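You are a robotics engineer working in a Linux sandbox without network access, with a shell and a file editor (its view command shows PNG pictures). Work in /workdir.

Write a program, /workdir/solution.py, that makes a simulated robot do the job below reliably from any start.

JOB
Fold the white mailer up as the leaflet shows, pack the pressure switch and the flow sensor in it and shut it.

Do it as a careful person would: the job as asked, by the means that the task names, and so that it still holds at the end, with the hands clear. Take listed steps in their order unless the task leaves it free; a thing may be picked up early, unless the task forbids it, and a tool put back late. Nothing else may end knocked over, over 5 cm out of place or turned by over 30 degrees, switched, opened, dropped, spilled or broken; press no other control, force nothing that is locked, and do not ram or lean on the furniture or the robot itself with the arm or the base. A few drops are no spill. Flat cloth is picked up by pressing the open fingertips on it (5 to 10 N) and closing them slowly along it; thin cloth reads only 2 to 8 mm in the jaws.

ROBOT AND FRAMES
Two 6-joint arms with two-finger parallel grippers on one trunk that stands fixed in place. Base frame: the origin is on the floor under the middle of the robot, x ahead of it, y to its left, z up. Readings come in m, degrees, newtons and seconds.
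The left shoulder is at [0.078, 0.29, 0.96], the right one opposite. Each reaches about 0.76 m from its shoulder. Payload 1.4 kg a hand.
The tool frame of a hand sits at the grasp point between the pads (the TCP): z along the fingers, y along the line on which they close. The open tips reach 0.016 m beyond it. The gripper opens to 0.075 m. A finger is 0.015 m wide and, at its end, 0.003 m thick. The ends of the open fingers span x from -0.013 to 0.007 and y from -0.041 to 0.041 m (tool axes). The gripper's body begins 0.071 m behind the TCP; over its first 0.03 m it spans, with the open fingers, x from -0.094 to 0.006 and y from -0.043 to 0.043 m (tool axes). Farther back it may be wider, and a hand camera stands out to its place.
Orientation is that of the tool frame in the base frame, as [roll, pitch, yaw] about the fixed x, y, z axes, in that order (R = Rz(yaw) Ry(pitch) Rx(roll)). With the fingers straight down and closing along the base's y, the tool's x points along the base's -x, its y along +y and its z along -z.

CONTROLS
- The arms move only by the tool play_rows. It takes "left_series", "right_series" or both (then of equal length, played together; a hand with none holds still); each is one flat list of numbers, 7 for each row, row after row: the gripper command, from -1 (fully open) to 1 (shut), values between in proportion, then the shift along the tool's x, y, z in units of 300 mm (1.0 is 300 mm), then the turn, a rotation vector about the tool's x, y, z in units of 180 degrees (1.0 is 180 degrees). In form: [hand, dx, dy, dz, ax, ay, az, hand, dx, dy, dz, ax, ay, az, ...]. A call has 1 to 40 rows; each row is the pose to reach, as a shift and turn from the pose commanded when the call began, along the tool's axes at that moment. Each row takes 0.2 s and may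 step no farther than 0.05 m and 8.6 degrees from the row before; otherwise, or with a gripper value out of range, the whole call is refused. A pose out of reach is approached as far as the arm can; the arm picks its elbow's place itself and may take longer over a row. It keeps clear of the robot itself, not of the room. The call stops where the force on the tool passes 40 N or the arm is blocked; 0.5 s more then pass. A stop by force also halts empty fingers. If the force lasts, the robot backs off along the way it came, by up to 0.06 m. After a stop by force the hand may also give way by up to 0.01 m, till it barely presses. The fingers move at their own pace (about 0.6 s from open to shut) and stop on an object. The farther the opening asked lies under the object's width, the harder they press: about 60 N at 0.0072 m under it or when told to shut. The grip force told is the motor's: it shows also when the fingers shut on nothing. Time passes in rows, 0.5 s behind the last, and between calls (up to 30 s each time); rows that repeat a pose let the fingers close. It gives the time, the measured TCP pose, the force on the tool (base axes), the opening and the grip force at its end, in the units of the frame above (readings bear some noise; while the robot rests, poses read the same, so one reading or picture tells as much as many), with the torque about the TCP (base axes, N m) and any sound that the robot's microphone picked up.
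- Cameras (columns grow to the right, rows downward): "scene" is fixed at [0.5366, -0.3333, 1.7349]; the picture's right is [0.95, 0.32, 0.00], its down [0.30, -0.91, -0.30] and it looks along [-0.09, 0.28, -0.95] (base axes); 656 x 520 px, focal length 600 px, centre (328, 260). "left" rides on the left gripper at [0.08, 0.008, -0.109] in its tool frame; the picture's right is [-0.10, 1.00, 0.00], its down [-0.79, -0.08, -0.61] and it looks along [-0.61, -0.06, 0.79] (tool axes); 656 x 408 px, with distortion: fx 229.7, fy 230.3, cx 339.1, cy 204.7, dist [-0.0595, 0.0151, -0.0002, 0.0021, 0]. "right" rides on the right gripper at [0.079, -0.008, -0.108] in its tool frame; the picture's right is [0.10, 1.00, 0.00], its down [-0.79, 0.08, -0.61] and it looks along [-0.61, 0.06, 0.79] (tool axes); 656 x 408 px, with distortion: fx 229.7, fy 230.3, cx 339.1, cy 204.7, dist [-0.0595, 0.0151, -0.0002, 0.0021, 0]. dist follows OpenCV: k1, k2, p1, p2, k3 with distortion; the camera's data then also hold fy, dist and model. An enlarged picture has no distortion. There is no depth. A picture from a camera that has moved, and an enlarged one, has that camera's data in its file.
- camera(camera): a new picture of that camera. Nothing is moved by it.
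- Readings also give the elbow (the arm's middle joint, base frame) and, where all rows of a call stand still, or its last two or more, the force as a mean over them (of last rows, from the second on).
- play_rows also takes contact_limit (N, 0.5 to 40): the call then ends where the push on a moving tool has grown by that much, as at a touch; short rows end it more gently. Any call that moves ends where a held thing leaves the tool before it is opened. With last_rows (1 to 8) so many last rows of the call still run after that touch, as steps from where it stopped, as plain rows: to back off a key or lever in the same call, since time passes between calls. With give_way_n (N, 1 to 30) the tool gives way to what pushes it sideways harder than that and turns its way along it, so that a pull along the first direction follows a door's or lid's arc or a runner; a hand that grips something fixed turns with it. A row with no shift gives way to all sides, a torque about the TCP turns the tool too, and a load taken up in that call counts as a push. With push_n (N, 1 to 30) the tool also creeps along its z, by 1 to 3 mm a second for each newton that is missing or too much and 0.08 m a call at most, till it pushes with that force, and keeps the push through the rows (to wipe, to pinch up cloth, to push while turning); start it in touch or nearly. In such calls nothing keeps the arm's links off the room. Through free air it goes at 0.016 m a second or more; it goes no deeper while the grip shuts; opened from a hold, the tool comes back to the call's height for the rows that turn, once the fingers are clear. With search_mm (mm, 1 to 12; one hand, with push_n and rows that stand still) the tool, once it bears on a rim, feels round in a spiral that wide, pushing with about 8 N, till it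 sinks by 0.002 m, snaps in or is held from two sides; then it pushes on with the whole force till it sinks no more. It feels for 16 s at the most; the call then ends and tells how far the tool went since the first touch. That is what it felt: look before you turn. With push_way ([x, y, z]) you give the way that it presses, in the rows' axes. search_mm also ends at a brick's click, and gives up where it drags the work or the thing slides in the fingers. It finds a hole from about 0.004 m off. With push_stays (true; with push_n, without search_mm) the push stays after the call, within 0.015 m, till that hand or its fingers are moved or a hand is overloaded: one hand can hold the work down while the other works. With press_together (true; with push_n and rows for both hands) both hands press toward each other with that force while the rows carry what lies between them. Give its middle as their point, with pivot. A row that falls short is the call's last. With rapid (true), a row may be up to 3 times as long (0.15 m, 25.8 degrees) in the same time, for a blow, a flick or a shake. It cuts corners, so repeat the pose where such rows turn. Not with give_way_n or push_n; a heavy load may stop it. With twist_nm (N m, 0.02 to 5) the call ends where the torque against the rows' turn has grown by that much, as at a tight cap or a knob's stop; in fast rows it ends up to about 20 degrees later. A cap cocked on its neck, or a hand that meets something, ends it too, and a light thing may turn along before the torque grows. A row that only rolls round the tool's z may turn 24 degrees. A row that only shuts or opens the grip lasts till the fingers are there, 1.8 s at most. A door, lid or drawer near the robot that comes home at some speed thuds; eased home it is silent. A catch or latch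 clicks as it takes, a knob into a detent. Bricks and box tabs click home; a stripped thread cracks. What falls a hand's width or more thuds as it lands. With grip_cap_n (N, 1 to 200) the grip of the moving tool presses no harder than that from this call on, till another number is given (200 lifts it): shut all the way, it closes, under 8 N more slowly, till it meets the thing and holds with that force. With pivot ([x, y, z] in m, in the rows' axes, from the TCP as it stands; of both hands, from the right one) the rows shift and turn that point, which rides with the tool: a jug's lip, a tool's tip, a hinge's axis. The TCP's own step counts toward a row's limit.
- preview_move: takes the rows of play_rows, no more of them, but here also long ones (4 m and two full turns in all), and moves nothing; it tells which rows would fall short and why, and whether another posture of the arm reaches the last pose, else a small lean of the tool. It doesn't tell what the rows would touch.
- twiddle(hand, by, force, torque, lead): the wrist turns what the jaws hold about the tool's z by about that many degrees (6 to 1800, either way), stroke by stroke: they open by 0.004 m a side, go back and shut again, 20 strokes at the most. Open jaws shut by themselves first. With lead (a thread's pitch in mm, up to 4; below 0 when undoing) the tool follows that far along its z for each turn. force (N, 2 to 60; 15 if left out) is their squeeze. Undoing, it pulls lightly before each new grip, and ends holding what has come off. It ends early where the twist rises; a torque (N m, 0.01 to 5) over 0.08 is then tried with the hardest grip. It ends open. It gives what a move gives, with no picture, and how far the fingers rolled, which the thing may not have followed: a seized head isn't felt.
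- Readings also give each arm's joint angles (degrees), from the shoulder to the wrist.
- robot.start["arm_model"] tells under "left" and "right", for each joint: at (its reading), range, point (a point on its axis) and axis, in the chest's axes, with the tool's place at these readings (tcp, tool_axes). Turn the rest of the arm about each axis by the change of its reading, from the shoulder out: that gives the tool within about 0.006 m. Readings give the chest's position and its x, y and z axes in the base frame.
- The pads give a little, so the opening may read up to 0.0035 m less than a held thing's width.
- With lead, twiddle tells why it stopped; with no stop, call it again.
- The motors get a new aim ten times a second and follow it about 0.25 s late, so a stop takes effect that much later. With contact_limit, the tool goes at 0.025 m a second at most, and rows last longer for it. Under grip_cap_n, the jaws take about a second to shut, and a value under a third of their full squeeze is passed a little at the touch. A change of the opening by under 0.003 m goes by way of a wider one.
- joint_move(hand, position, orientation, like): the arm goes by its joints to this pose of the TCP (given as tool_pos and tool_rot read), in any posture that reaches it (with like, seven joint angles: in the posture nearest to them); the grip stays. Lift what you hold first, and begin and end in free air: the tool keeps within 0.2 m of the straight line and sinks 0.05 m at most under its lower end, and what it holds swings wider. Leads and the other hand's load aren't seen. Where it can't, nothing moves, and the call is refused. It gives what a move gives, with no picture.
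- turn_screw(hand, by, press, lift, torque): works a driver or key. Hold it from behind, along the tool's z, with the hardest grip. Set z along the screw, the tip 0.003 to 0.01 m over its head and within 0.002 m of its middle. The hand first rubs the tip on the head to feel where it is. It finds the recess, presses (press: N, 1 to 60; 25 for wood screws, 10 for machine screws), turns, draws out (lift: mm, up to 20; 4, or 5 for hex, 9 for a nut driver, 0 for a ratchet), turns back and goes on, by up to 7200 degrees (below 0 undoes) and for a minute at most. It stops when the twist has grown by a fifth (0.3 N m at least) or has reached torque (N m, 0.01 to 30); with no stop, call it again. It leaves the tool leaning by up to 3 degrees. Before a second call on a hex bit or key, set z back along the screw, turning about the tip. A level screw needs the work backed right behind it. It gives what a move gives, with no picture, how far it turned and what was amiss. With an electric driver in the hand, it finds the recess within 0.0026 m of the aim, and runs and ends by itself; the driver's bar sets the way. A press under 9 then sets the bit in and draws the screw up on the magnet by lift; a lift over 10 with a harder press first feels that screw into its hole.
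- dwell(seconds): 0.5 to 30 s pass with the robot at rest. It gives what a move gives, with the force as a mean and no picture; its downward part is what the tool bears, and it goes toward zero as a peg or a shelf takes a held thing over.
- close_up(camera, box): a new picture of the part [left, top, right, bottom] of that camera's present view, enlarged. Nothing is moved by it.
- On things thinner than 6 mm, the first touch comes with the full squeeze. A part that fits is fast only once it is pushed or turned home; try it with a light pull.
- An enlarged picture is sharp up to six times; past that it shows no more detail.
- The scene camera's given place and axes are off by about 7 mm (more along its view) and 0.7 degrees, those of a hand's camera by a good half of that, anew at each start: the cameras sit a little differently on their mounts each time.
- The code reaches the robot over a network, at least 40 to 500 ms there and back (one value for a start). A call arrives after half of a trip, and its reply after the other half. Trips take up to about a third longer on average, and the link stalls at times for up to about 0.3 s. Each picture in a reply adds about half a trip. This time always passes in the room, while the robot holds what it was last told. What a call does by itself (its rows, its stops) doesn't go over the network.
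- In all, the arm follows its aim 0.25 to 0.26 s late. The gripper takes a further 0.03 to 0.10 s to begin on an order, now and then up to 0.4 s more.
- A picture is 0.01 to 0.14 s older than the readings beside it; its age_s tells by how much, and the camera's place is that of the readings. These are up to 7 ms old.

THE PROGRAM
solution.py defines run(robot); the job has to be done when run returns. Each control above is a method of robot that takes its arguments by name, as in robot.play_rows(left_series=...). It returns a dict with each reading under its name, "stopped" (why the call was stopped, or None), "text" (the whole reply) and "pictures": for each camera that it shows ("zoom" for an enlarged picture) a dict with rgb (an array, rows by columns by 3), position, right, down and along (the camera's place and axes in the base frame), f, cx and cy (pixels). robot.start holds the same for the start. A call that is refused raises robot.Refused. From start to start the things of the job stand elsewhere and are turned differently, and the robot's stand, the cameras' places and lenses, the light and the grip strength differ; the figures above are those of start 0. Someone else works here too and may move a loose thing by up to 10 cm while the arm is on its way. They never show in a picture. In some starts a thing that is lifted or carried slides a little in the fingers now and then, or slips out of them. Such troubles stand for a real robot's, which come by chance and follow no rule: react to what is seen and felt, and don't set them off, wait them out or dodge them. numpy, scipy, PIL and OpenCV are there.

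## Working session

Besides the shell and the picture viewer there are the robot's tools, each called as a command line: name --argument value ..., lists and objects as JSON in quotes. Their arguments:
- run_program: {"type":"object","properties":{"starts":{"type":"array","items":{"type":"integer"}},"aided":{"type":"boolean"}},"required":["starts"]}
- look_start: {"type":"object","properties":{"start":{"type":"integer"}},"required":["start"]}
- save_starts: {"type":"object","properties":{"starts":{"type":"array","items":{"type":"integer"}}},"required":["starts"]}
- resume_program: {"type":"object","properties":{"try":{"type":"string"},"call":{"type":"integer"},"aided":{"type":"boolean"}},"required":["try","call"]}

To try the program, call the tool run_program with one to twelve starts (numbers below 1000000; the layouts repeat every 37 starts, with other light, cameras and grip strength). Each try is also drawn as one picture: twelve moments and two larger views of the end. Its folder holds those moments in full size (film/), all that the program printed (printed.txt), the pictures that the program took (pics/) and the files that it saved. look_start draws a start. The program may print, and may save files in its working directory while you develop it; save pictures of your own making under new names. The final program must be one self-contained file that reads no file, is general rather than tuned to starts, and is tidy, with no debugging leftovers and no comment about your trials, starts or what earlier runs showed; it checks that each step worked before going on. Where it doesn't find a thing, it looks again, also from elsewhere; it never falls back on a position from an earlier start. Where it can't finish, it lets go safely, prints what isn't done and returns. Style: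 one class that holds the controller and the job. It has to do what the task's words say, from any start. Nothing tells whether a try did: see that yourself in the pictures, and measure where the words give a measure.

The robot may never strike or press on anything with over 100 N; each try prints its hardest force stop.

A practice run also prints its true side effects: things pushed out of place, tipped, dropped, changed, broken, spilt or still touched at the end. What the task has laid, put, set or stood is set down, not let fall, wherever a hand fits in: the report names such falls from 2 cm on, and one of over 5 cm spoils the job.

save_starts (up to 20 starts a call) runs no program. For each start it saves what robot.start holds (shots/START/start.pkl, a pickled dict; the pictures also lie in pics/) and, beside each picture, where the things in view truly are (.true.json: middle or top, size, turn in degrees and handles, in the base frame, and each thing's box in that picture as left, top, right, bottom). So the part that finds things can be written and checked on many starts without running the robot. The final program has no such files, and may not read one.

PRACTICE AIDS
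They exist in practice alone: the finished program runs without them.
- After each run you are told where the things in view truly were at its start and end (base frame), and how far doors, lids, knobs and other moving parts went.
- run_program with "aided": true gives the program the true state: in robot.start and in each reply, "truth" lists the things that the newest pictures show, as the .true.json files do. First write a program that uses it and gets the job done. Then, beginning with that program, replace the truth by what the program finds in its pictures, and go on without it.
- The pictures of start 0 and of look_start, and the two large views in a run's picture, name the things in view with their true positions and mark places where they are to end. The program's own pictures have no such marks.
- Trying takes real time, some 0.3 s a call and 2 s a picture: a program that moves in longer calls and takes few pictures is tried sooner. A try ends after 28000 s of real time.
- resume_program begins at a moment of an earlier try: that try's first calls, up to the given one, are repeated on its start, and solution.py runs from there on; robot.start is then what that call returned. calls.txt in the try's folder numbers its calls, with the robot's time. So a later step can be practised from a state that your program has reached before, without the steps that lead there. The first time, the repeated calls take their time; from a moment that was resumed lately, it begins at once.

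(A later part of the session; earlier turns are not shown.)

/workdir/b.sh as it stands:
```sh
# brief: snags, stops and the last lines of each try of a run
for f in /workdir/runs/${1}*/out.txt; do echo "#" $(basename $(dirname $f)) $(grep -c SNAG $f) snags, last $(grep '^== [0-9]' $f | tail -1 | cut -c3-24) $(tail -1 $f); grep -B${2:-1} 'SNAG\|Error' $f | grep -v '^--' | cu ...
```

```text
truly, parts that move: white mailer left front ear turns from 90 (shut) to 0 (open) degrees: -0 at the start, -1 to 90.8 on the way, 89.4 at the end; white mailer left outer wall turns from 90 (shut) to 0 (open) degrees: -0 at the start, -0 to 90.3 on the way, 89.6 at the end; white mailer front wall turns from 90 (shut) to 0 (open) degrees: 0 at the start, 0 to 92.8 on the way, 90 at the end; white mailer left wall top turns from 90 (shut) to 0 (open) degrees: -0 at the start, -0 to 99 on the way, 81 at the end; white mailer left inner wall turns from 90 (shut) to 0 (open) degrees: -0 at the start, -0 to 106.6 on the way, 98.2 at the end; white mailer left back ear turns from 90 (shut) to 0 (open) degrees: 0 at the start, -0.4 to 92.1 on the way, 89.4 at the end; white mailer back wall turns from 90 (shut) to 0 (open) degrees: -0 at the start, -0 to 99.7 on the way, 90.1 at the end; white mailer right front ear turns from 90 (shut) to 0 (open) degrees: -0 at the start, -1 to 89.8 on the way, 89.4 at the end
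Trying to fold the front wall up: the finger slipped off the front wall's edge.
The mailer is folded, packed and shut.

start 114: the program ran to its end; ended at 806 s after 325 calls; force stops 0; side effects: none; picture: runs/135_start114/film.png
truly, at the start (base frame, m): white mailer middle [0.473, -0.019, 0.741], turned 45.0 degrees; pressure switch middle [0.598, -0.169, 0.754], turned 173.0 degrees; white mailer inside top [0.47, -0.017, 0.743], turned 45.0 degrees; flow sensor middle [0.579, -0.257, 0.754], turned 163.0 degrees; white mailer lid middle [0.362, 0.091, 0.741], turned to -0.0 degrees (shut 90.0, open 0.0); white mailer tuck flap middle [0.31, 0.142, 0.741], turned to -0.0 degrees (shut 90.0, open 0.0); white mailer left lid wing middle [0.297, 0.026, 0.741], turned to 0.0 degrees (shut 90.0, open 0.0); white mailer back wall middle [0.417, 0.036, 0.741], turned to -0.0 degrees (shut 90.0, open 0.0); white mailer right lid wing middle [0.426, 0.156, 0.741], turned to 0.0 degrees (shut 90.0, open 0.0); white mailer left back ear middle [0.346, -0.037, 0.741], turned to 0.0 degrees (shut 90.0, open 0.0); white mailer left inner wall middle [0.352, -0.142, 0.741], turned to -0.0 degrees (shut 90.0, open 0.0); white mailer right back ear middle [0.49, 0.108, 0.741], turned to 0.0 degrees (shut 90.0, open 0.0); white mailer left wall top middle [0.373, -0.12, 0.741], turned to -0.0 degrees (shut 90.0, open 0.0); white mailer left front ear middle [0.456, -0.147, 0.741], turned to -0.0 degrees (shut 90.0, open 0.0); white mailer left outer wall middle [0.395, -0.098, 0.741], turned to -0.0 degrees (shut 90.0, open 0.0); white mailer right outer wall middle [0.551, 0.06, 0.741], turned to -0.0 degrees (shut 90.0, open 0.0)
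truly, at the end (base frame, m): white mailer middle [0.449, -0.087, 0.741], turned -100.0 degrees; white mailer right wall top middle [0.435, -0.166, 0.797], turned to 80.2 degrees (shut 90.0, open 0.0); white mailer right front ear middle [0.406, -0.161, 0.768], turned to 89.4 degrees (shut 90.0, open 0.0); white mailer right outer wall middle [0.434, -0.17, 0.769], turned to 89.6 degrees (shut 90.0, open 0.0); white mailer right inner wall middle [0.435, -0.163, 0.771], turned to 99.0 degrees (shut 90.0, open 0.0); white mailer right lid wing middle [0.439, -0.154, 0.775], turned to 103.3 degrees (shut 90.0, open 0.0); mailer leaflet middle [0.596, 0.358, 0.873], turned -40.0 degrees; white mailer front wall middle [0.398, -0.078, 0.769], turned to 89.3 degrees (shut 90.0, open 0.0); white mailer tuck flap middle [0.402, -0.079, 0.768], turned to 86.8 degrees (shut 90.0, open 0.0); white mailer lid middle [0.451, -0.088, 0.794], turned to 92.6 degrees (shut 90.0, open 0.0); white mailer back wall middle [0.5, -0.097, 0.769], turned to 90.1 degrees (shut 90.0, open 0.0); calibration tray middle [0.59, -0.214, 0.746], turned 169.0 degrees
truly, parts that move: white mailer lid turns from 90 (shut) to 0 (open) degrees: -0 at the start, -10.6 to 92.6 on the way, 92.6 at the end; white mailer tuck flap turns from 90 (shut) to 0 (open) degrees: -0 at the start, -0 to 111.2 on the way, 86.8 at the end; white mailer left lid wing turns from 90 (shut) to 0 (open) degrees: 0 at the start, 0 to 172 on the way, 103.3 at the end; white mailer back wall turns from 90 (shut) to 0 (open) degrees: -0 at the start, -0 to 92.6 on the way, 90.1 at the end; white mailer right lid wing turns from 90 (shut) to 0 (open) degrees: 0 at the start, 0 to 172 on the way, 103.3 at the end; white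 mailer left back ear turns from 90 (shut) to 0 (open) degrees: 0 at the start, -0.3 to 90.1 on the way, 89.4 at the end; white mailer left inner wall turns from 90 (shut) to 0 (open) degrees: -0 at the start, -0 to 108.8 on the way, 98.9 at the end; white mailer right back ear turns from 90 (shut) to 0 (open) degrees: 0 at the start, -1 to 90 on the way, 89.4 at the end
The mailer is folded, packed and shut.

start 115: the program ran to its end; ended at 1073 s after 387 calls; force stops 0; side effects: none; picture: runs/135_start115/film.png
truly, at the start (base frame, m): white mailer middle [0.319, 0.19, 0.741], turned -22.0 degrees; pressure switch middle [0.509, -0.093, 0.754], turned -32.0 degrees; white mailer inside top [0.321, 0.194, 0.743], turned -22.0 degrees; flow sensor middle [0.562, -0.021, 0.754], turned -42.0 degrees; white mailer back wall middle [0.349, 0.264, 0.741], turned to -0.0 degrees (shut 90.0, open 0.0); white mailer left back ear middle [0.253, 0.3, 0.741], turned to 0.0 degrees (shut 90.0, open 0.0); white mailer left outer wall middle [0.216, 0.231, 0.741], turned to -0.0 degrees (shut 90.0, open 0.0); white mailer lid middle [0.377, 0.336, 0.741], turned to -0.0 degrees (shut 90.0, open 0.0); white mailer left wall top middle [0.188, 0.243, 0.741], turned to -0.0 degrees (shut 90.0, open 0.0); white mailer left lid wing middle [0.292, 0.37, 0.741], turned to 0.0 degrees (shut 90.0, open 0.0); white mailer front wall middle [0.29, 0.117, 0.741], turned to 0.0 degrees (shut 90.0, open 0.0); white mailer left inner wall middle [0.16, 0.254, 0.741], turned to -0.0 degrees (shut 90.0, open 0.0); white mailer left front ear middle [0.196, 0.156, 0.741], turned to -0.0 degrees (shut 90.0, open 0.0); white mailer right back ear middle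 [0.443, 0.224, 0.741], turned to 0.0 degrees (shut 90.0, open 0.0); white mailer right outer wall middle [0.422, 0.149, 0.741], turned to -0.0 degrees (shut 90.0, open 0.0); white mailer right lid wing middle [0.463, 0.302, 0.741], turned to 0.0 degrees (shut 90.0, open 0.0)
truly, at the end (base frame, m): white mailer middle [0.466, 0.161, 0.741], turned -74.0 degrees; white mailer left wall top middle [0.444, 0.238, 0.797], turned to 80.5 degrees (shut 90.0, open 0.0); white mailer left front ear middle [0.416, 0.23, 0.768], turned to 89.4 degrees (shut 90.0, open 0.0); white mailer left outer wall middle [0.443, 0.241, 0.769], turned to 89.6 degrees (shut 90.0, open 0.0); white mailer left inner wall middle [0.445, 0.235, 0.771], turned to 98.7 degrees (shut 90.0, open 0.0); white mailer left lid wing middle [0.449, 0.226, 0.775], turned to 103.3 degrees (shut 90.0, open 0.0); white mailer front wall middle [0.416, 0.147, 0.769], turned to 89.1 degrees (shut 90.0, open 0.0); white mailer tuck flap middle [0.419, 0.148, 0.768], turned to 87.2 degrees (shut 90.0, open 0.0); white mailer lid middle [0.467, 0.161, 0.794], turned to 92.2 degrees (shut 90.0, open 0.0); mailer leaflet middle [0.578, 0.427, 0.873], turned -45.0 degrees; white mailer back wall middle [0.515, 0.175, 0.769], turned to 90.4 degrees (shut 90.0, open 0.0); white mailer right lid wing middle [0.486, 0.097, 0.775], turned to 103.2 degrees (shut 90.0, open 0.0); white mailer right wall top middle [0.488, 0.084, 0.797], turned to 78.5 degrees (shut 90.0, open 0.0); white mailer right front ear middle [0.459, 0.076, 0.768], turned to 89.4 degrees (shut 90.0, open 0.0); white mailer right inner wall middle [0.487, 0.088, 0.771], turned to 100.6 degrees (shut 90.0, open 0.0); white mailer right outer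 wall middle [0.489, 0.081, 0.769], turned to 89.6 degrees (shut 90.0, open 0.0)
truly, parts that move: white mailer back wall turns from 90 (shut) to 0 (open) degrees: -0 at the start, -0 to 92.8 on the way, 90.4 at the end; white mailer left back ear turns from 90 (shut) to 0 (open) degrees: 0 at the start, 0 to 91.5 on the way, 89.4 at the end; white mailer left outer wall turns from 90 (shut) to 0 (open) degrees: -0 at the start, -0 to 89.9 on the way, 89.6 at the end; white mailer lid turns from 90 (shut) to 0 (open) degrees: -0 at the start, -10.9 to 92.2 on the way, 92.2 at the end; white mailer left wall top turns from 90 (shut) to 0 (open) degrees: -0 at the start, -0 to 97.8 on the way, 80.5 at the end; white mailer left lid wing turns from 90 (shut) to 0 (open) degrees: 0 at the start, 0 to 172 on the way, 103.3 at the end; white mailer front wall turns from 90 (shut) to 0 (open) degrees: 0 at the start, 0 to 92.8 on the way, 89.1 at the end; white mailer left inner wall turns from 90 (shut) to 0 (open) degrees: -0 at the start, -0 to 109.6 on the way, 98.7 at the end
Trying to fold the front wall up: the finger slipped off the front wall's edge.
Trying to roll and lock the right wall: the back wall does not stay upright.
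The mailer is folded, packed and shut.

start 123: the program ran to its end; ended at 798 s after 317 calls; force stops 0; side effects: none; picture: runs/135_start123/film.png
truly, at the start (base frame, m): white mailer middle [0.406, 0.12, 0.741], turned -61.0 degrees; pressure switch middle [0.701, -0.075, 0.754], turned 9.0 degrees; white mailer inside top [0.41, 0.122, 0.743], turned -61.0 degrees; flow sensor middle [0.694, 0.014, 0.754], turned -1.0 degrees; white mailer left outer wall middle [0.352, 0.217, 0.741], turned to -0.0 degrees (shut 90.0, open 0.0); white mailer left wall top middle [0.337, 0.244, 0.741], turned to -0.0 degrees (shut 90.0, open 0.0); white mailer left inner wall middle [0.323, 0.27, 0.741], turned to -0.0 degrees (shut 90.0, open 0.0); white mailer left front ear middle [0.289, 0.171, 0.741], turned to -0.0 degrees (shut 90.0, open 0.0); white mailer left back ear middle [0.424, 0.247, 0.741], turned to 0.0 degrees (shut 90.0, open 0.0); white mailer front wall middle [0.338, 0.081, 0.741], turned to 0.0 degrees (shut 90.0, open 0.0); white mailer back wall middle [0.475, 0.158, 0.741], turned to -0.0 degrees (shut 90.0, open 0.0); white mailer left lid wing middle [0.499, 0.276, 0.741], turned to 0.0 degrees (shut 90.0, open 0.0); white mailer lid middle [0.543, 0.196, 0.741], turned to -0.0 degrees (shut 90.0, open 0.0); white mailer right front ear middle [0.388, -0.008, 0.741], turned to -0.0 degrees (shut 90.0, open 0.0); white mailer right outer wall middle [0.46, 0.023, 0.741], turned to -0.0 degrees (shut 90.0, open 0.0); white mailer right back ear middle [0.524, 0.068, 0.741], turned to 0.0 degrees (shut 90.0, open 0.0)
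truly, at the end (base frame, m): white mailer middle [0.545, 0.038, 0.741], turned -84.0 degrees; white mailer left front ear middle [0.507, 0.114, 0.768], turned to 89.4 degrees (shut 90.0, open 0.0); white mailer left wall top middle [0.536, 0.117, 0.797], turned to 80.0 degrees (shut 90.0, open 0.0); white mailer left outer wall middle [0.535, 0.121, 0.769], turned to 89.6 degrees (shut 90.0, open 0.0); white mailer left inner wall middle [0.536, 0.114, 0.771], turned to 99.1 degrees (shut 90.0, open 0.0); white mailer left lid wing middle [0.538, 0.105, 0.775], turned to 103.3 degrees (shut 90.0, open 0.0)
truly, parts that move: white mailer left outer wall turns from 90 (shut) to 0 (open) degrees: -0 at the start, -0 to 90.3 on the way, 89.6 at the end; white mailer left wall top turns from 90 (shut) to 0 (open) degrees: -0 at the start, -0 to 99 on the way, 80 at the end; white mailer left inner wall turns from 90 (shut) to 0 (open) degrees: -0 at the start, -0 to 106 on the way, 99.1 at the end; white mailer left front ear turns from 90 (shut) to 0 (open) degrees: -0 at the start, -0.6 to 90.5 on the way, 89.4 at the end; white mailer left back ear turns from 90 (shut) to 0 (open) degrees: 0 at the start, -0.3 to 90.4 on the way, 89.5 at the end; white mailer front wall turns from 90 (shut) to 0 (open) degrees: 0 at the start, 0 to 92.8 on the way, 89.2 at the end; white mailer back wall turns from 90 (shut) to 0 (open) degrees: -0 at the start, -0.1 to 130.7 on the way, 90.8 at the end; white mailer left lid wing turns from 90 (shut) to 0 (open) degrees: 0 at the start, 0 to 172 on the way, 103.3 at the end
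The mailer is folded, packed and shut.

start 125: the program ran to its end; ended at 804 s after 313 calls; force stops 0; side effects: none; picture: runs/135_start125/film.png
truly, at the start (base frame, m): white mailer middle [0.365, 0.002, 0.741], turned -73.0 degrees; pressure switch middle [0.685, -0.111, 0.754], turned -123.0 degrees; white mailer inside top [0.369, 0.003, 0.743], turned -73.0 degrees; flow sensor middle [0.755, -0.166, 0.754], turned -133.0 degrees; white mailer left front ear middle [0.26, 0.076, 0.741], turned to -0.0 degrees (shut 90.0, open 0.0); white mailer left outer wall middle [0.332, 0.108, 0.741], turned to -0.0 degrees (shut 90.0, open 0.0); white mailer left wall top middle [0.323, 0.137, 0.741], turned to -0.0 degrees (shut 90.0, open 0.0); white mailer left inner wall middle [0.314, 0.166, 0.741], turned to -0.0 degrees (shut 90.0, open 0.0); white mailer front wall middle [0.29, -0.022, 0.741], turned to 0.0 degrees (shut 90.0, open 0.0); white mailer left back ear middle [0.408, 0.123, 0.741], turned to 0.0 degrees (shut 90.0, open 0.0); white mailer back wall middle [0.441, 0.025, 0.741], turned to -0.0 degrees (shut 90.0, open 0.0); white mailer right front ear middle [0.322, -0.119, 0.741], turned to -0.0 degrees (shut 90.0, open 0.0); white mailer right outer wall middle [0.398, -0.104, 0.741], turned to -0.0 degrees (shut 90.0, open 0.0); white mailer left lid wing middle [0.487, 0.136, 0.741], turned to 0.0 degrees (shut 90.0, open 0.0); white mailer lid middle [0.514, 0.048, 0.741], turned to -0.0 degrees (shut 90.0, open 0.0); white mailer right back ear middle [0.47, -0.073, 0.741], turned to 0.0 degrees (shut 90.0, open 0.0)
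truly, at the end (base frame, m): white mailer middle [0.507, -0.043, 0.741], turned -89.0 degrees; white mailer right front ear middle [0.479, -0.124, 0.768], turned to 89.4 degrees (shut 90.0, open 0.0); mailer leaflet middle [0.615, 0.336, 0.873], turned -38.0 degrees; white mailer right wall top middle [0.508, -0.124, 0.797], turned to 81.5 degrees (shut 90.0, open 0.0); white mailer right outer wall middle [0.508, -0.127, 0.769], turned to 89.5 degrees (shut 90.0, open 0.0); white mailer right inner wall middle [0.508, -0.12, 0.771], turned to 97.7 degrees (shut 90.0, open 0.0); white mailer right lid wing middle [0.511, -0.111, 0.775], turned to 103.3 degrees (shut 90.0, open 0.0); white mailer right back ear middle [0.538, -0.123, 0.768], turned to 89.4 degrees (shut 90.0, open 0.0); white mailer front wall middle [0.455, -0.044, 0.769], turned to 89.5 degrees (shut 90.0, open 0.0); white mailer tuck flap middle [0.459, -0.044, 0.768], turned to 84.8 degrees (shut 90.0, open 0.0)
truly, parts that move: white mailer left front ear turns from 90 (shut) to 0 (open) degrees: -0 at the start, -0.6 to 89.8 on the way, 89.4 at the end; white mailer left outer wall turns from 90 (shut) to 0 (open) degrees: -0 at the start, -0 to 90.4 on the way, 89.5 at the end; white mailer left wall top turns from 90 (shut) to 0 (open) degrees: -0 at the start, -0 to 99.1 on the way, 80.9 at the end; white mailer left inner wall turns from 90 (shut) to 0 (open) degrees: -0 at the start, -0 to 108.1 on the way, 98.3 at the end; white mailer front wall turns from 90 (shut) to 0 (open) degrees: 0 at the start, 0 to 92.8 on the way, 89.5 at the end; white mailer left back ear turns from 90 (shut) to 0 (open) degrees: 0 at the start, 0 to 89.9 on the way, 89.4 at the end; white mailer back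 wall turns from 90 (shut) to 0 (open) degrees: -0 at the start, -0.1 to 92.8 on the way, 88.3 at the end; white mailer right front ear turns from 90 (shut) to 0 (open) degrees: -0 at the start, -0.6 to 90 on the way, 89.4 at the end
The mailer is folded, packed and shut.

start 128: the program ran to its end; ended at 960 s after 360 calls; force stops 0; side effects: none; picture: runs/135_start128/film.png
truly, at the start (base frame, m): white mailer middle [0.251, 0.081, 0.741], turned -64.0 degrees; pressure switch middle [0.505, -0.068, 0.754], turned 139.0 degrees; white mailer inside top [0.254, 0.082, 0.743], turned -64.0 degrees; flow sensor middle [0.441, -0.131, 0.754], turned 129.0 degrees; white mailer left lid wing middle [0.352, 0.232, 0.741], turned to 0.0 degrees (shut 90.0, open 0.0); white mailer lid middle [0.391, 0.149, 0.741], turned to -0.0 degrees (shut 90.0, open 0.0); white mailer left back ear middle [0.276, 0.207, 0.741], turned to 0.0 degrees (shut 90.0, open 0.0); white mailer back wall middle [0.322, 0.115, 0.741], turned to -0.0 degrees (shut 90.0, open 0.0); white mailer tuck flap middle [0.458, 0.181, 0.741], turned to -0.0 degrees (shut 90.0, open 0.0); white mailer left outer wall middle [0.202, 0.181, 0.741], turned to -0.0 degrees (shut 90.0, open 0.0); white mailer right lid wing middle [0.432, 0.067, 0.741], turned to 0.0 degrees (shut 90.0, open 0.0); white mailer left wall top middle [0.189, 0.208, 0.741], turned to -0.0 degrees (shut 90.0, open 0.0); white mailer right back ear middle [0.365, 0.023, 0.741], turned to 0.0 degrees (shut 90.0, open 0.0); white mailer left inner wall middle [0.176, 0.235, 0.741], turned to -0.0 degrees (shut 90.0, open 0.0); white mailer right outer wall middle [0.299, -0.019, 0.741], turned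 to -0.0 degrees (shut 90.0, open 0.0); white mailer left front ear middle [0.136, 0.139, 0.741], turned to -0.0 degrees (shut 90.0, open 0.0)
truly, at the end (base frame, m): white mailer middle [0.474, 0.139, 0.741], turned -79.0 degrees; white mailer left front ear middle [0.429, 0.212, 0.768], turned to 89.4 degrees (shut 90.0, open 0.0); white mailer left wall top middle [0.458, 0.218, 0.797], turned to 81.6 degrees (shut 90.0, open 0.0); white mailer left outer wall middle [0.458, 0.221, 0.769], turned to 89.5 degrees (shut 90.0, open 0.0); white mailer left inner wall middle [0.459, 0.214, 0.771], turned to 97.6 degrees (shut 90.0, open 0.0); white mailer left lid wing middle [0.462, 0.205, 0.775], turned to 103.3 degrees (shut 90.0, open 0.0); mailer leaflet middle [0.578, 0.368, 0.873], turned -55.0 degrees; white mailer front wall middle [0.423, 0.129, 0.769], turned to 89.1 degrees (shut 90.0, open 0.0); white mailer tuck flap middle [0.426, 0.13, 0.768], turned to 87.8 degrees (shut 90.0, open 0.0); white mailer lid middle [0.474, 0.139, 0.794], turned to 91.7 degrees (shut 90.0, open 0.0); white mailer back wall middle [0.524, 0.149, 0.769], turned to 91.0 degrees (shut 90.0, open 0.0); calibration tray middle [0.474, -0.101, 0.746], turned 135.0 degrees; white mailer right lid wing middle [0.487, 0.073, 0.775], turned to 103.3 degrees (shut 90.0, open 0.0); white mailer right front ear middle [0.46, 0.055, 0.768], turned to 89.4 degrees (shut 90.0, open 0.0); white mailer right wall top middle [0.489, 0.06, 0.797], turned to 80.5 degrees (shut 90.0, open 0.0); white mailer right inner wall middle [0.488, 0.064, 0.771], turned to 98.6 degrees (shut 90.0, open 0.0)
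truly, parts that move: white mailer left lid wing turns from 90 (shut) to 0 (open) degrees: 0 at the start, 0 to 172 on the way, 103.3 at the end; white mailer lid turns from 90 (shut) to 0 (open) degrees: -0 at the start, -11.1 to 91.7 on the way, 91.7 at the end; white mailer left back ear turns from 90 (shut) to 0 (open) degrees: 0 at the start, 0 to 95.6 on the way, 89.5 at the end; white mailer back wall turns from 90 (shut) to 0 (open) degrees: -0 at the start, -0.1 to 118.2 on the way, 91 at the end; white mailer tuck flap turns from 90 (shut) to 0 (open) degrees: -0 at the start, -0 to 114 on the way, 87.8 at the end; white mailer left outer wall turns from 90 (shut) to 0 (open) degrees: -0 at the start, -0 to 89.9 on the way, 89.5 at the end; white mailer right lid wing turns from 90 (shut) to 0 (open) degrees: 0 at the start, 0 to 172 on the way, 103.3 at the end; white mailer left wall top turns from 90 (shut) to 0 (open) degrees: -0 at the start, -0 to 98.3 on the way, 81.6 at the end
The mailer is folded, packed and shut.

start 129: the program ran to its end; ended at 808 s after 331 calls; force stops 0; side effects: none; picture: runs/135_start129/film.png
truly, at the start (base frame, m): white mailer middle [0.311, 0.061, 0.741], turned -66.0 degrees; pressure switch middle [0.668, -0.068, 0.754], turned 118.0 degrees; white mailer inside top [0.315, 0.063, 0.743], turned -66.0 degrees; flow sensor middle [0.585, -0.103, 0.754], turned 108.0 degrees; white mailer left back ear middle [0.341, 0.186, 0.741], turned to 0.0 degrees (shut 90.0, open 0.0); white mailer left lid wing middle [0.418, 0.208, 0.741], turned to 0.0 degrees (shut 90.0, open 0.0); white mailer left outer wall middle [0.267, 0.163, 0.741], turned to -0.0 degrees (shut 90.0, open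 0.0); white mailer left wall top middle [0.254, 0.191, 0.741], turned to -0.0 degrees (shut 90.0, open 0.0); white mailer back wall middle [0.384, 0.093, 0.741], turned to -0.0 degrees (shut 90.0, open 0.0); white mailer left inner wall middle [0.242, 0.218, 0.741], turned to -0.0 degrees (shut 90.0, open 0.0); white mailer lid middle [0.455, 0.124, 0.741], turned to -0.0 degrees (shut 90.0, open 0.0); white mailer left front ear middle [0.199, 0.123, 0.741], turned to -0.0 degrees (shut 90.0, open 0.0); white mailer tuck flap middle [0.522, 0.153, 0.741], turned to -0.0 degrees (shut 90.0, open 0.0); white mailer front wall middle [0.239, 0.029, 0.741], turned to 0.0 degrees (shut 90.0, open 0.0); white mailer right back ear middle [0.424, -0.002, 0.741], turned to 0.0 degrees (shut 90.0, open 0.0); white mailer right lid wing middle [0.492, 0.04, 0.741], turned to 0.0 degrees (shut 90.0, open 0.0)
truly, at the end (base frame, m): white mailer middle [0.445, -0.044, 0.741], turned -103.0 degrees; mailer leaflet middle [0.5, 0.441, 0.873], turned -51.0 degrees; white mailer right wall top middle [0.427, -0.122, 0.797], turned to 80.9 degrees (shut 90.0, open 0.0); white mailer right outer wall middle [0.426, -0.125, 0.769], turned to 89.6 degrees (shut 90.0, open 0.0); white mailer right inner wall middle [0.428, -0.118, 0.771], turned to 98.2 degrees (shut 90.0, open 0.0); white mailer right lid wing middle [0.431, -0.11, 0.775], turned to 103.3 degrees (shut 90.0, open 0.0); white mailer front wall middle [0.394, -0.032, 0.769], turned to 89.6 degrees (shut 90.0, open 0.0); white mailer tuck flap middle [0.398, -0.033, 0.768], turned to 87.0 degrees (shut 90.0, open 0.0); white mailer left front ear middle [0.434, 0.041, 0.768], turned to 89.4 degrees (shut 90.0, open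 0.0); white mailer lid middle [0.446, -0.044, 0.794], turned to 92.4 degrees (shut 90.0, open 0.0); white mailer left wall top middle [0.462, 0.034, 0.797], turned to 81.1 degrees (shut 90.0, open 0.0); white mailer left outer wall middle [0.463, 0.038, 0.769], turned to 89.5 degrees (shut 90.0, open 0.0); white mailer left inner wall middle [0.462, 0.031, 0.771], turned to 98.0 degrees (shut 90.0, open 0.0); white mailer left lid wing middle [0.461, 0.021, 0.775], turned to 103.3 degrees (shut 90.0, open 0.0)
truly, parts that move: white mailer left back ear turns from 90 (shut) to 0 (open) degrees: 0 at the start, -0.1 to 90 on the way, 89.4 at the end; white mailer left lid wing turns from 90 (shut) to 0 (open) degrees: 0 at the start, 0 to 172 on the way, 103.3 at the end; white mailer left outer wall turns from 90 (shut) to 0 (open) degrees: -0 at the start, -0 to 90.2 on the way, 89.5 at the end; white mailer left wall top turns from 90 (shut) to 0 (open) degrees: -0 at the start, -0 to 98.7 on the way, 81.1 at the end; white mailer back wall turns from 90 (shut) to 0 (open) degrees: -0 at the start, -0.1 to 94.7 on the way, 90.3 at the end; white mailer left inner wall turns from 90 (shut) to 0 (open) degrees: -0 at the start, -0 to 108 on the way, 98 at the end; white mailer lid turns from 90 (shut) to 0 (open) degrees: -0 at the start, -10.1 to 92.4 on the way, 92.4 at the end; white mailer left front ear turns from 90 (shut) to 0 (open) degrees: -0 at the start, -0.8 to 90 on the way, 89.4 at the end
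The mailer is folded, packed and shut.

start 133: the program ran to its end; ended at 789 s after 305 calls; force stops 0; side effects: none; picture: runs/135_start133/film.png
truly, at the start (base frame, m): white mailer middle [0.305, 0.089, 0.741], turned -16.0 degrees; pressure switch middle [0.557, -0.231, 0.754], turned 11.0 degrees; white mailer inside top [0.306, 0.093, 0.743], turned -16.0 degrees; flow sensor middle [0.548, -0.142, 0.754], turned 1.0 degrees; white mailer front wall middle [0.283, 0.013, 0.741], turned to 0.0 degrees (shut 90.0, open 0.0); white mailer left front ear middle [0.185, 0.042, 0.741], turned to -0.0 degrees (shut 90.0, open 0.0); white mailer left outer wall middle [0.198, 0.119, 0.741], turned to -0.0 degrees (shut 90.0, open 0.0); white mailer left wall top middle [0.168, 0.128, 0.741], turned to -0.0 degrees (shut 90.0, open 0.0); white mailer back wall middle [0.326, 0.165, 0.741], turned to -0.0 degrees (shut 90.0, open 0.0); white mailer left back ear middle [0.227, 0.192, 0.741], turned to 0.0 degrees (shut 90.0, open 0.0); white mailer left inner wall middle [0.139, 0.136, 0.741], turned to -0.0 degrees (shut 90.0, open 0.0); white mailer right front ear middle [0.382, -0.013, 0.741], turned to -0.0 degrees (shut 90.0, open 0.0); white mailer right outer wall middle [0.411, 0.059, 0.741], turned to -0.0 degrees (shut 90.0, open 0.0); white mailer right back ear middle [0.424, 0.136, 0.741], turned to 0.0 degrees (shut 90.0, open 0.0); white mailer right wall top middle [0.441, 0.051, 0.741], turned to -0.0 degrees (shut 90.0, open 0.0); white mailer lid middle [0.347, 0.24, 0.741], turned to -0.0 degrees (shut 90.0, open 0.0)
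truly, at the end (base frame, m): white mailer middle [0.506, 0.046, 0.741], turned -80.0 degrees; white mailer inside top [0.51, 0.047, 0.743], turned -80.0 degrees; mailer leaflet middle [0.596, 0.358, 0.873], turned -65.0 degrees; white mailer left front ear middle [0.464, 0.12, 0.767], turned to 89.4 degrees (shut 90.0, open 0.0); white mailer left wall top middle [0.492, 0.125, 0.797], turned to 80.9 degrees (shut 90.0, open 0.0); white mailer left outer wall middle [0.492, 0.128, 0.769], turned to 89.6 degrees (shut 90.0, open 0.0); white mailer left inner wall middle [0.493, 0.121, 0.771], turned to 98.3 degrees (shut 90.0, open 0.0); white mailer left lid wing middle [0.497, 0.113, 0.775], turned to 103.3 degrees (shut 90.0, open 0.0); calibration tray middle [0.554, -0.186, 0.746], turned 7.0 degrees
truly, parts that move: white mailer front wall turns from 90 (shut) to 0 (open) degrees: 0 at the start, 0 to 92.8 on the way, 90.4 at the end; white mailer left front ear turns from 90 (shut) to 0 (open) degrees: -0 at the start, -0.6 to 90.3 on the way, 89.4 at the end; white mailer left outer wall turns from 90 (shut) to 0 (open) degrees: -0 at the start, -0 to 90.4 on the way, 89.6 at the end; white mailer left wall top turns from 90 (shut) to 0 (open) degrees: -0 at the start, -0 to 99.2 on the way, 80.9 at the end; white mailer back wall turns from 90 (shut) to 0 (open) degrees: -0 at the start, -0.1 to 92.7 on the way, 89.6 at the end; white mailer left back ear turns from 90 (shut) to 0 (open) degrees: 0 at the start, -0.6 to 92.4 on the way, 89.5 at the end; white mailer left inner wall turns from 90 (shut) to 0 (open) degrees: -0 at the start, -0 to 108.7 on the way, 98.3 at the end; white mailer right front ear turns from 90 (shut) to 0 (open) degrees: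 -0 at the start, -0.6 to 89.8 on the way, 89.4 at the end
The mailer is folded, packed and shut.

start 139: the program ran to its end; ended at 1049 s after 395 calls; force stops 0; side effects: none; picture: runs/135_start139/film.png
truly, at the start (base frame, m): white mailer middle [0.266, 0.04, 0.741], turned -63.0 degrees; pressure switch middle [0.55, -0.091, 0.754], turned -85.0 degrees; white mailer inside top [0.269, 0.042, 0.743], turned -63.0 degrees; flow sensor middle [0.64, -0.091, 0.754], turned -95.0 degrees; white mailer left back ear middle [0.288, 0.167, 0.741], turned to 0.0 degrees (shut 90.0, open 0.0); white mailer back wall middle [0.336, 0.076, 0.741], turned to -0.0 degrees (shut 90.0, open 0.0); white mailer left lid wing middle [0.364, 0.194, 0.741], turned to 0.0 degrees (shut 90.0, open 0.0); white mailer lid middle [0.405, 0.112, 0.741], turned to -0.0 degrees (shut 90.0, open 0.0); white mailer left outer wall middle [0.215, 0.139, 0.741], turned to -0.0 degrees (shut 90.0, open 0.0); white mailer right inner wall middle [0.344, -0.113, 0.741], turned to -0.0 degrees (shut 90.0, open 0.0); white mailer right wall top middle [0.33, -0.086, 0.741], turned to -0.0 degrees (shut 90.0, open 0.0); white mailer left wall top middle [0.201, 0.167, 0.741], turned to -0.0 degrees (shut 90.0, open 0.0); white mailer right outer wall middle [0.316, -0.058, 0.741], turned to -0.0 degrees (shut 90.0, open 0.0); white mailer right front ear middle [0.243, -0.086, 0.741], turned to -0.0 degrees (shut 90.0, open 0.0); white mailer left inner wall middle [0.188, 0.193, 0.741], turned to -0.0 degrees (shut 90.0, open 0.0); white mailer tuck flap middle [0.471, 0.145, 0.741], turned to -0.0 degrees (shut 90.0, open 0.0)
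truly, at the end (base frame, m): white mailer middle [0.417, -0.043, 0.741], turned -102.0 degrees; mailer leaflet middle [0.532, 0.407, 0.873], turned -53.0 degrees; white mailer right wall top middle [0.4, -0.122, 0.797], turned to 81.3 degrees (shut 90.0, open 0.0); white mailer right front ear middle [0.371, -0.116, 0.768], turned to 89.4 degrees (shut 90.0, open 0.0); white mailer right outer wall middle [0.399, -0.125, 0.769], turned to 89.6 degrees (shut 90.0, open 0.0); white mailer right inner wall middle [0.401, -0.118, 0.771], turned to 97.9 degrees (shut 90.0, open 0.0); white mailer right lid wing middle [0.404, -0.11, 0.775], turned to 103.3 degrees (shut 90.0, open 0.0); white mailer lid middle [0.418, -0.044, 0.794], turned to 92.4 degrees (shut 90.0, open 0.0); white mailer front wall middle [0.366, -0.033, 0.769], turned to 89.9 degrees (shut 90.0, open 0.0); white mailer tuck flap middle [0.369, -0.033, 0.768], turned to 87.1 degrees (shut 90.0, open 0.0); white mailer left front ear middle [0.405, 0.041, 0.768], turned to 89.4 degrees (shut 90.0, open 0.0); white mailer left wall top middle [0.434, 0.035, 0.797], turned to 82.2 degrees (shut 90.0, open 0.0); white mailer left outer wall middle [0.434, 0.038, 0.769], turned to 89.5 degrees (shut 90.0, open 0.0); white mailer left inner wall middle [0.433, 0.031, 0.771], turned to 97.0 degrees (shut 90.0, open 0.0); white mailer back wall middle [0.467, -0.054, 0.769], turned to 90.3 degrees (shut 90.0, open 0.0); white mailer left lid wing middle [0.432, 0.022, 0.775], turned to 103.3 degrees (shut 90.0, open 0.0)
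truly, parts that move: white mailer left back ear turns from 90 (shut) to 0 (open) degrees: 0 at the start, 0 to 90.6 on the way, 89.4 at the end; white mailer back wall turns from 90 (shut) to 0 (open) degrees: -0 at the start, -0.1 to 98.3 on the way, 90.3 at the end; white mailer left lid wing turns from 90 (shut) to 0 (open) degrees: 0 at the start, 0 to 172 on the way, 103.3 at the end; white mailer lid turns from 90 (shut) to 0 (open) degrees: -0 at the start, -9.2 to 92.4 on the way, 92.4 at the end; white mailer left outer wall turns from 90 (shut) to 0 (open) degrees: -0 at the start, -0 to 90.1 on the way, 89.5 at the end; white mailer right inner wall turns from 90 (shut) to 0 (open) degrees: -0 at the start, -0 to 107.3 on the way, 97.9 at the end; white mailer right wall top turns from 90 (shut) to 0 (open) degrees: -0 at the start, -0.3 to 98.9 on the way, 81.3 at the end; white mailer left wall top turns from 90 (shut) to 0 (open) degrees: -0 at the start, -0 to 98 on the way, 82.2 at the end
Trying to roll and lock the right wall: the front wall does not stay upright.
The mailer is folded, packed and shut.

start 143: the program ran to its end; ended at 927 s after 408 calls; force stops 0; side effects: none; picture: runs/135_start143/film.png
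truly, at the start (base frame, m): white mailer middle [0.25, 0.142, 0.741], turned -81.0 degrees; pressure switch middle [0.645, -0.036, 0.754], turned 49.0 degrees; white mailer inside top [0.253, 0.143, 0.743], turned -81.0 degrees; flow sensor middle [0.581, 0.028, 0.754], turned 39.0 degrees; white mailer right inner wall middle [0.277, -0.027, 0.741], turned to -0.0 degrees (shut 90.0, open 0.0); white mailer right wall top middle [0.272, 0.002, 0.741], turned to -0.0 degrees (shut 90.0, open 0.0); white mailer left back ear middle [0.31, 0.256, 0.741], turned to 0.0 degrees (shut 90.0, open 0.0); white mailer right outer wall middle [0.267, 0.033, 0.741], turned to -0.0 degrees (shut 90.0, open 0.0); white mailer back wall middle [0.328, 0.155, 0.741], turned to -0.0 degrees (shut 90.0, open 0.0); white mailer left lid wing middle [0.39, 0.258, 0.741], turned to 0.0 degrees (shut 90.0, open 0.0); white mailer right back ear middle [0.343, 0.054, 0.741], turned to 0.0 degrees (shut 90.0, open 0.0); white mailer left outer wall middle [0.232, 0.252, 0.741], turned to -0.0 degrees (shut 90.0, open 0.0); white mailer lid middle [0.404, 0.168, 0.741], turned to -0.0 degrees (shut 90.0, open 0.0); white mailer left wall top middle [0.227, 0.282, 0.741], turned to -0.0 degrees (shut 90.0, open 0.0); white mailer left inner wall middle [0.222, 0.312, 0.741], turned to -0.0 degrees (shut 90.0, open 0.0); white mailer right front ear middle [0.19, 0.029, 0.741], turned to -0.0 degrees (shut 90.0, open 0.0)
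truly, at the end (base frame, m): white mailer middle [0.424, 0.018, 0.741], turned -93.0 degrees; mailer leaflet middle [0.562, 0.421, 0.873], turned -57.0 degrees; white mailer left front ear middle [0.4, 0.1, 0.768], turned to 89.4 degrees (shut 90.0, open 0.0); white mailer left wall top middle [0.429, 0.098, 0.797], turned to 80.4 degrees (shut 90.0, open 0.0); white mailer left outer wall middle [0.429, 0.102, 0.769], turned to 89.6 degrees (shut 90.0, open 0.0); white mailer left inner wall middle [0.429, 0.095, 0.771], turned to 98.7 degrees (shut 90.0, open 0.0); white mailer left lid wing middle [0.43, 0.086, 0.775], turned to 103.3 degrees (shut 90.0, open 0.0); white mailer right wall top middle [0.419, -0.062, 0.797], turned to 83.1 degrees (shut 90.0, open 0.0); white mailer right outer wall middle [0.419, -0.065, 0.769], turned to 89.5 degrees (shut 90.0, open 0.0); white mailer right inner wall middle [0.42, -0.058, 0.771], turned to 96.1 degrees (shut 90.0, open 0.0); white mailer right lid wing middle [0.422, -0.038, 0.782], turned to 142.0 degrees (shut 90.0, open 0.0); white mailer front wall middle [0.373, 0.021, 0.769], turned to 89.8 degrees (shut 90.0, open 0.0); white mailer tuck flap middle [0.376, 0.021, 0.768], turned to 86.9 degrees (shut 90.0, open 0.0); white mailer lid middle [0.426, 0.018, 0.794], turned to 92.5 degrees (shut 90.0, open 0.0)
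truly, parts that move: white mailer right inner wall turns from 90 (shut) to 0 (open) degrees: -0 at the start, -0 to 109.6 on the way, 96.1 at the end; white mailer right wall top turns from 90 (shut) to 0 (open) degrees: -0 at the start, -0.4 to 99.2 on the way, 83.1 at the end; white mailer left back ear turns from 90 (shut) to 0 (open) degrees: 0 at the start, 0 to 92 on the way, 89.5 at the end; white mailer right outer wall turns from 90 (shut) to 0 (open) degrees: -0 at the start, -0.1 to 90.4 on the way, 89.5 at the end; white mailer back wall turns from 90 (shut) to 0 (open) degrees: -0 at the start, -0.1 to 136.6 on the way, 90.2 at the end; white mailer left lid wing turns from 90 (shut) to 0 (open) degrees: 0 at the start, -0.6 to 172 on the way, 103.3 at the end; white mailer right back ear turns from 90 (shut) to 0 (open) degrees: 0 at the start, -1.4 to 89.9 on the way, 89.4 at the end; white mailer left outer wall turns from 90 (shut) to 0 (open) degrees: -0 at the start, -0.2 to 90.4 on the way, 89.6 at the end
Trying to fold the tuck over: the tuck did not fold over.
The mailer is folded, packed and shut.
```

```bash
cd /workdir; sh b.sh 135; tail -qn1 runs/135_*/printed.txt
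```

```text
# 135_start111 0 snags, last 13 fold the wings in == end t=827 cpu=241
! 32 right hand o row 8 (row 8: joint 4 at its end (1 is at the shoulder); sh
# 135_start112 0 snags, last 13 fold the wings in == end t=860 cpu=223
# 135_start113 1 snags, last 13 fold the wings in == end t=960 cpu=269
165 get_under_front: L(-35 -77 73)-2-2+1 o75.0 F2 ^0.8 box(-1, -4, 0, 0)
165 do_job: L(-35 -77 73)-2-2+1 o75.0 F2 ^0.8 R(30 -121 6)-1-0+1 o0.0 F2 SNAG the finger slipped off the front wall's edge ['fold_front', 'get_under_front']
# 135_start114 0 snags, last 13 fold the wings in == end t=805 cpu=190
# 135_start115 2 snags, last 13 fold the wings in == end t=1072 cpu=297
81 get_under_front: L(-35 -77 73)-0-2-1 o74.9 F1 ^0.4 box(-1, 2, 0, 0)
81 do_job: L(-35 -77 73)-0-2-1 o74.9 F1 ^0.4 R(30 -122 6)-0-1+1 o0.0 F1 SNAG the finger slipped off the front wall's edge ['fold_front', 'get_under_front']
209 square_up: box(-2, -1, 0, 0) LOOK 0.85/680
209 do_job: L(-80 8 17)-1-3-3 o2.0 F1 R(77 -56 96)-1+1-4 o32.0 F3 SNAG the back wall does not stay upright ['first_side', 'square_up', 'check_pinch']
# 135_start123 0 snags, last 13 fold the wings in == end t=798 cpu=202
# 135_start125 0 snags, last 13 fold the wings in == end t=803 cpu=190
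# 135_start128 0 snags, last 13 fold the wings in == end t=960 cpu=283
# 135_start129 0 snags, last 13 fold the wings in == end t=807 cpu=212
# 135_start133 0 snags, last 13 fold the wings in == end t=789 cpu=198
# 135_start139 1 snags, last 13 fold the wings in == end t=1048 cpu=256
230 square_up: box(-1, -1, 0, 0) LOOK 0.90/717 outL~38(34)
230 do_job: L(-84 20 16)+1-1-0 o2.2 F2 R(76 -58 96)-1+2-2 o32.4 F4 SNAG the front wall does not stay upright ['first_side', 'square_up', 'check_pinch']
# 135_start143 1 snags, last 13 fold the wings in == end t=926 cpu=239
352 fold_tuck: box(5, 3, 0, 1) LOOK 0.79/554 tuck~30(42)
352 do_job: L(-48 51 109)-1+9-4 o2.2 F2 R(117 34 181)-2+1-1 o30.2 F3 SNAG the tuck did not fold over ['fold_tuck']
The mailer is folded, packed and shut.
The mailer is folded, packed and shut.
The mailer is folded, packed and shut.
The mailer is folded, packed and shut.
The mailer is folded, packed and shut.
The mailer is folded, packed and shut.
The mailer is folded, packed and shut.
The mailer is folded, packed and shut.
The mailer is folded, packed and shut.
The mailer is folded, packed and shut.
The mailer is folded, packed and shut.
The mailer is folded, packed and shut.
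```

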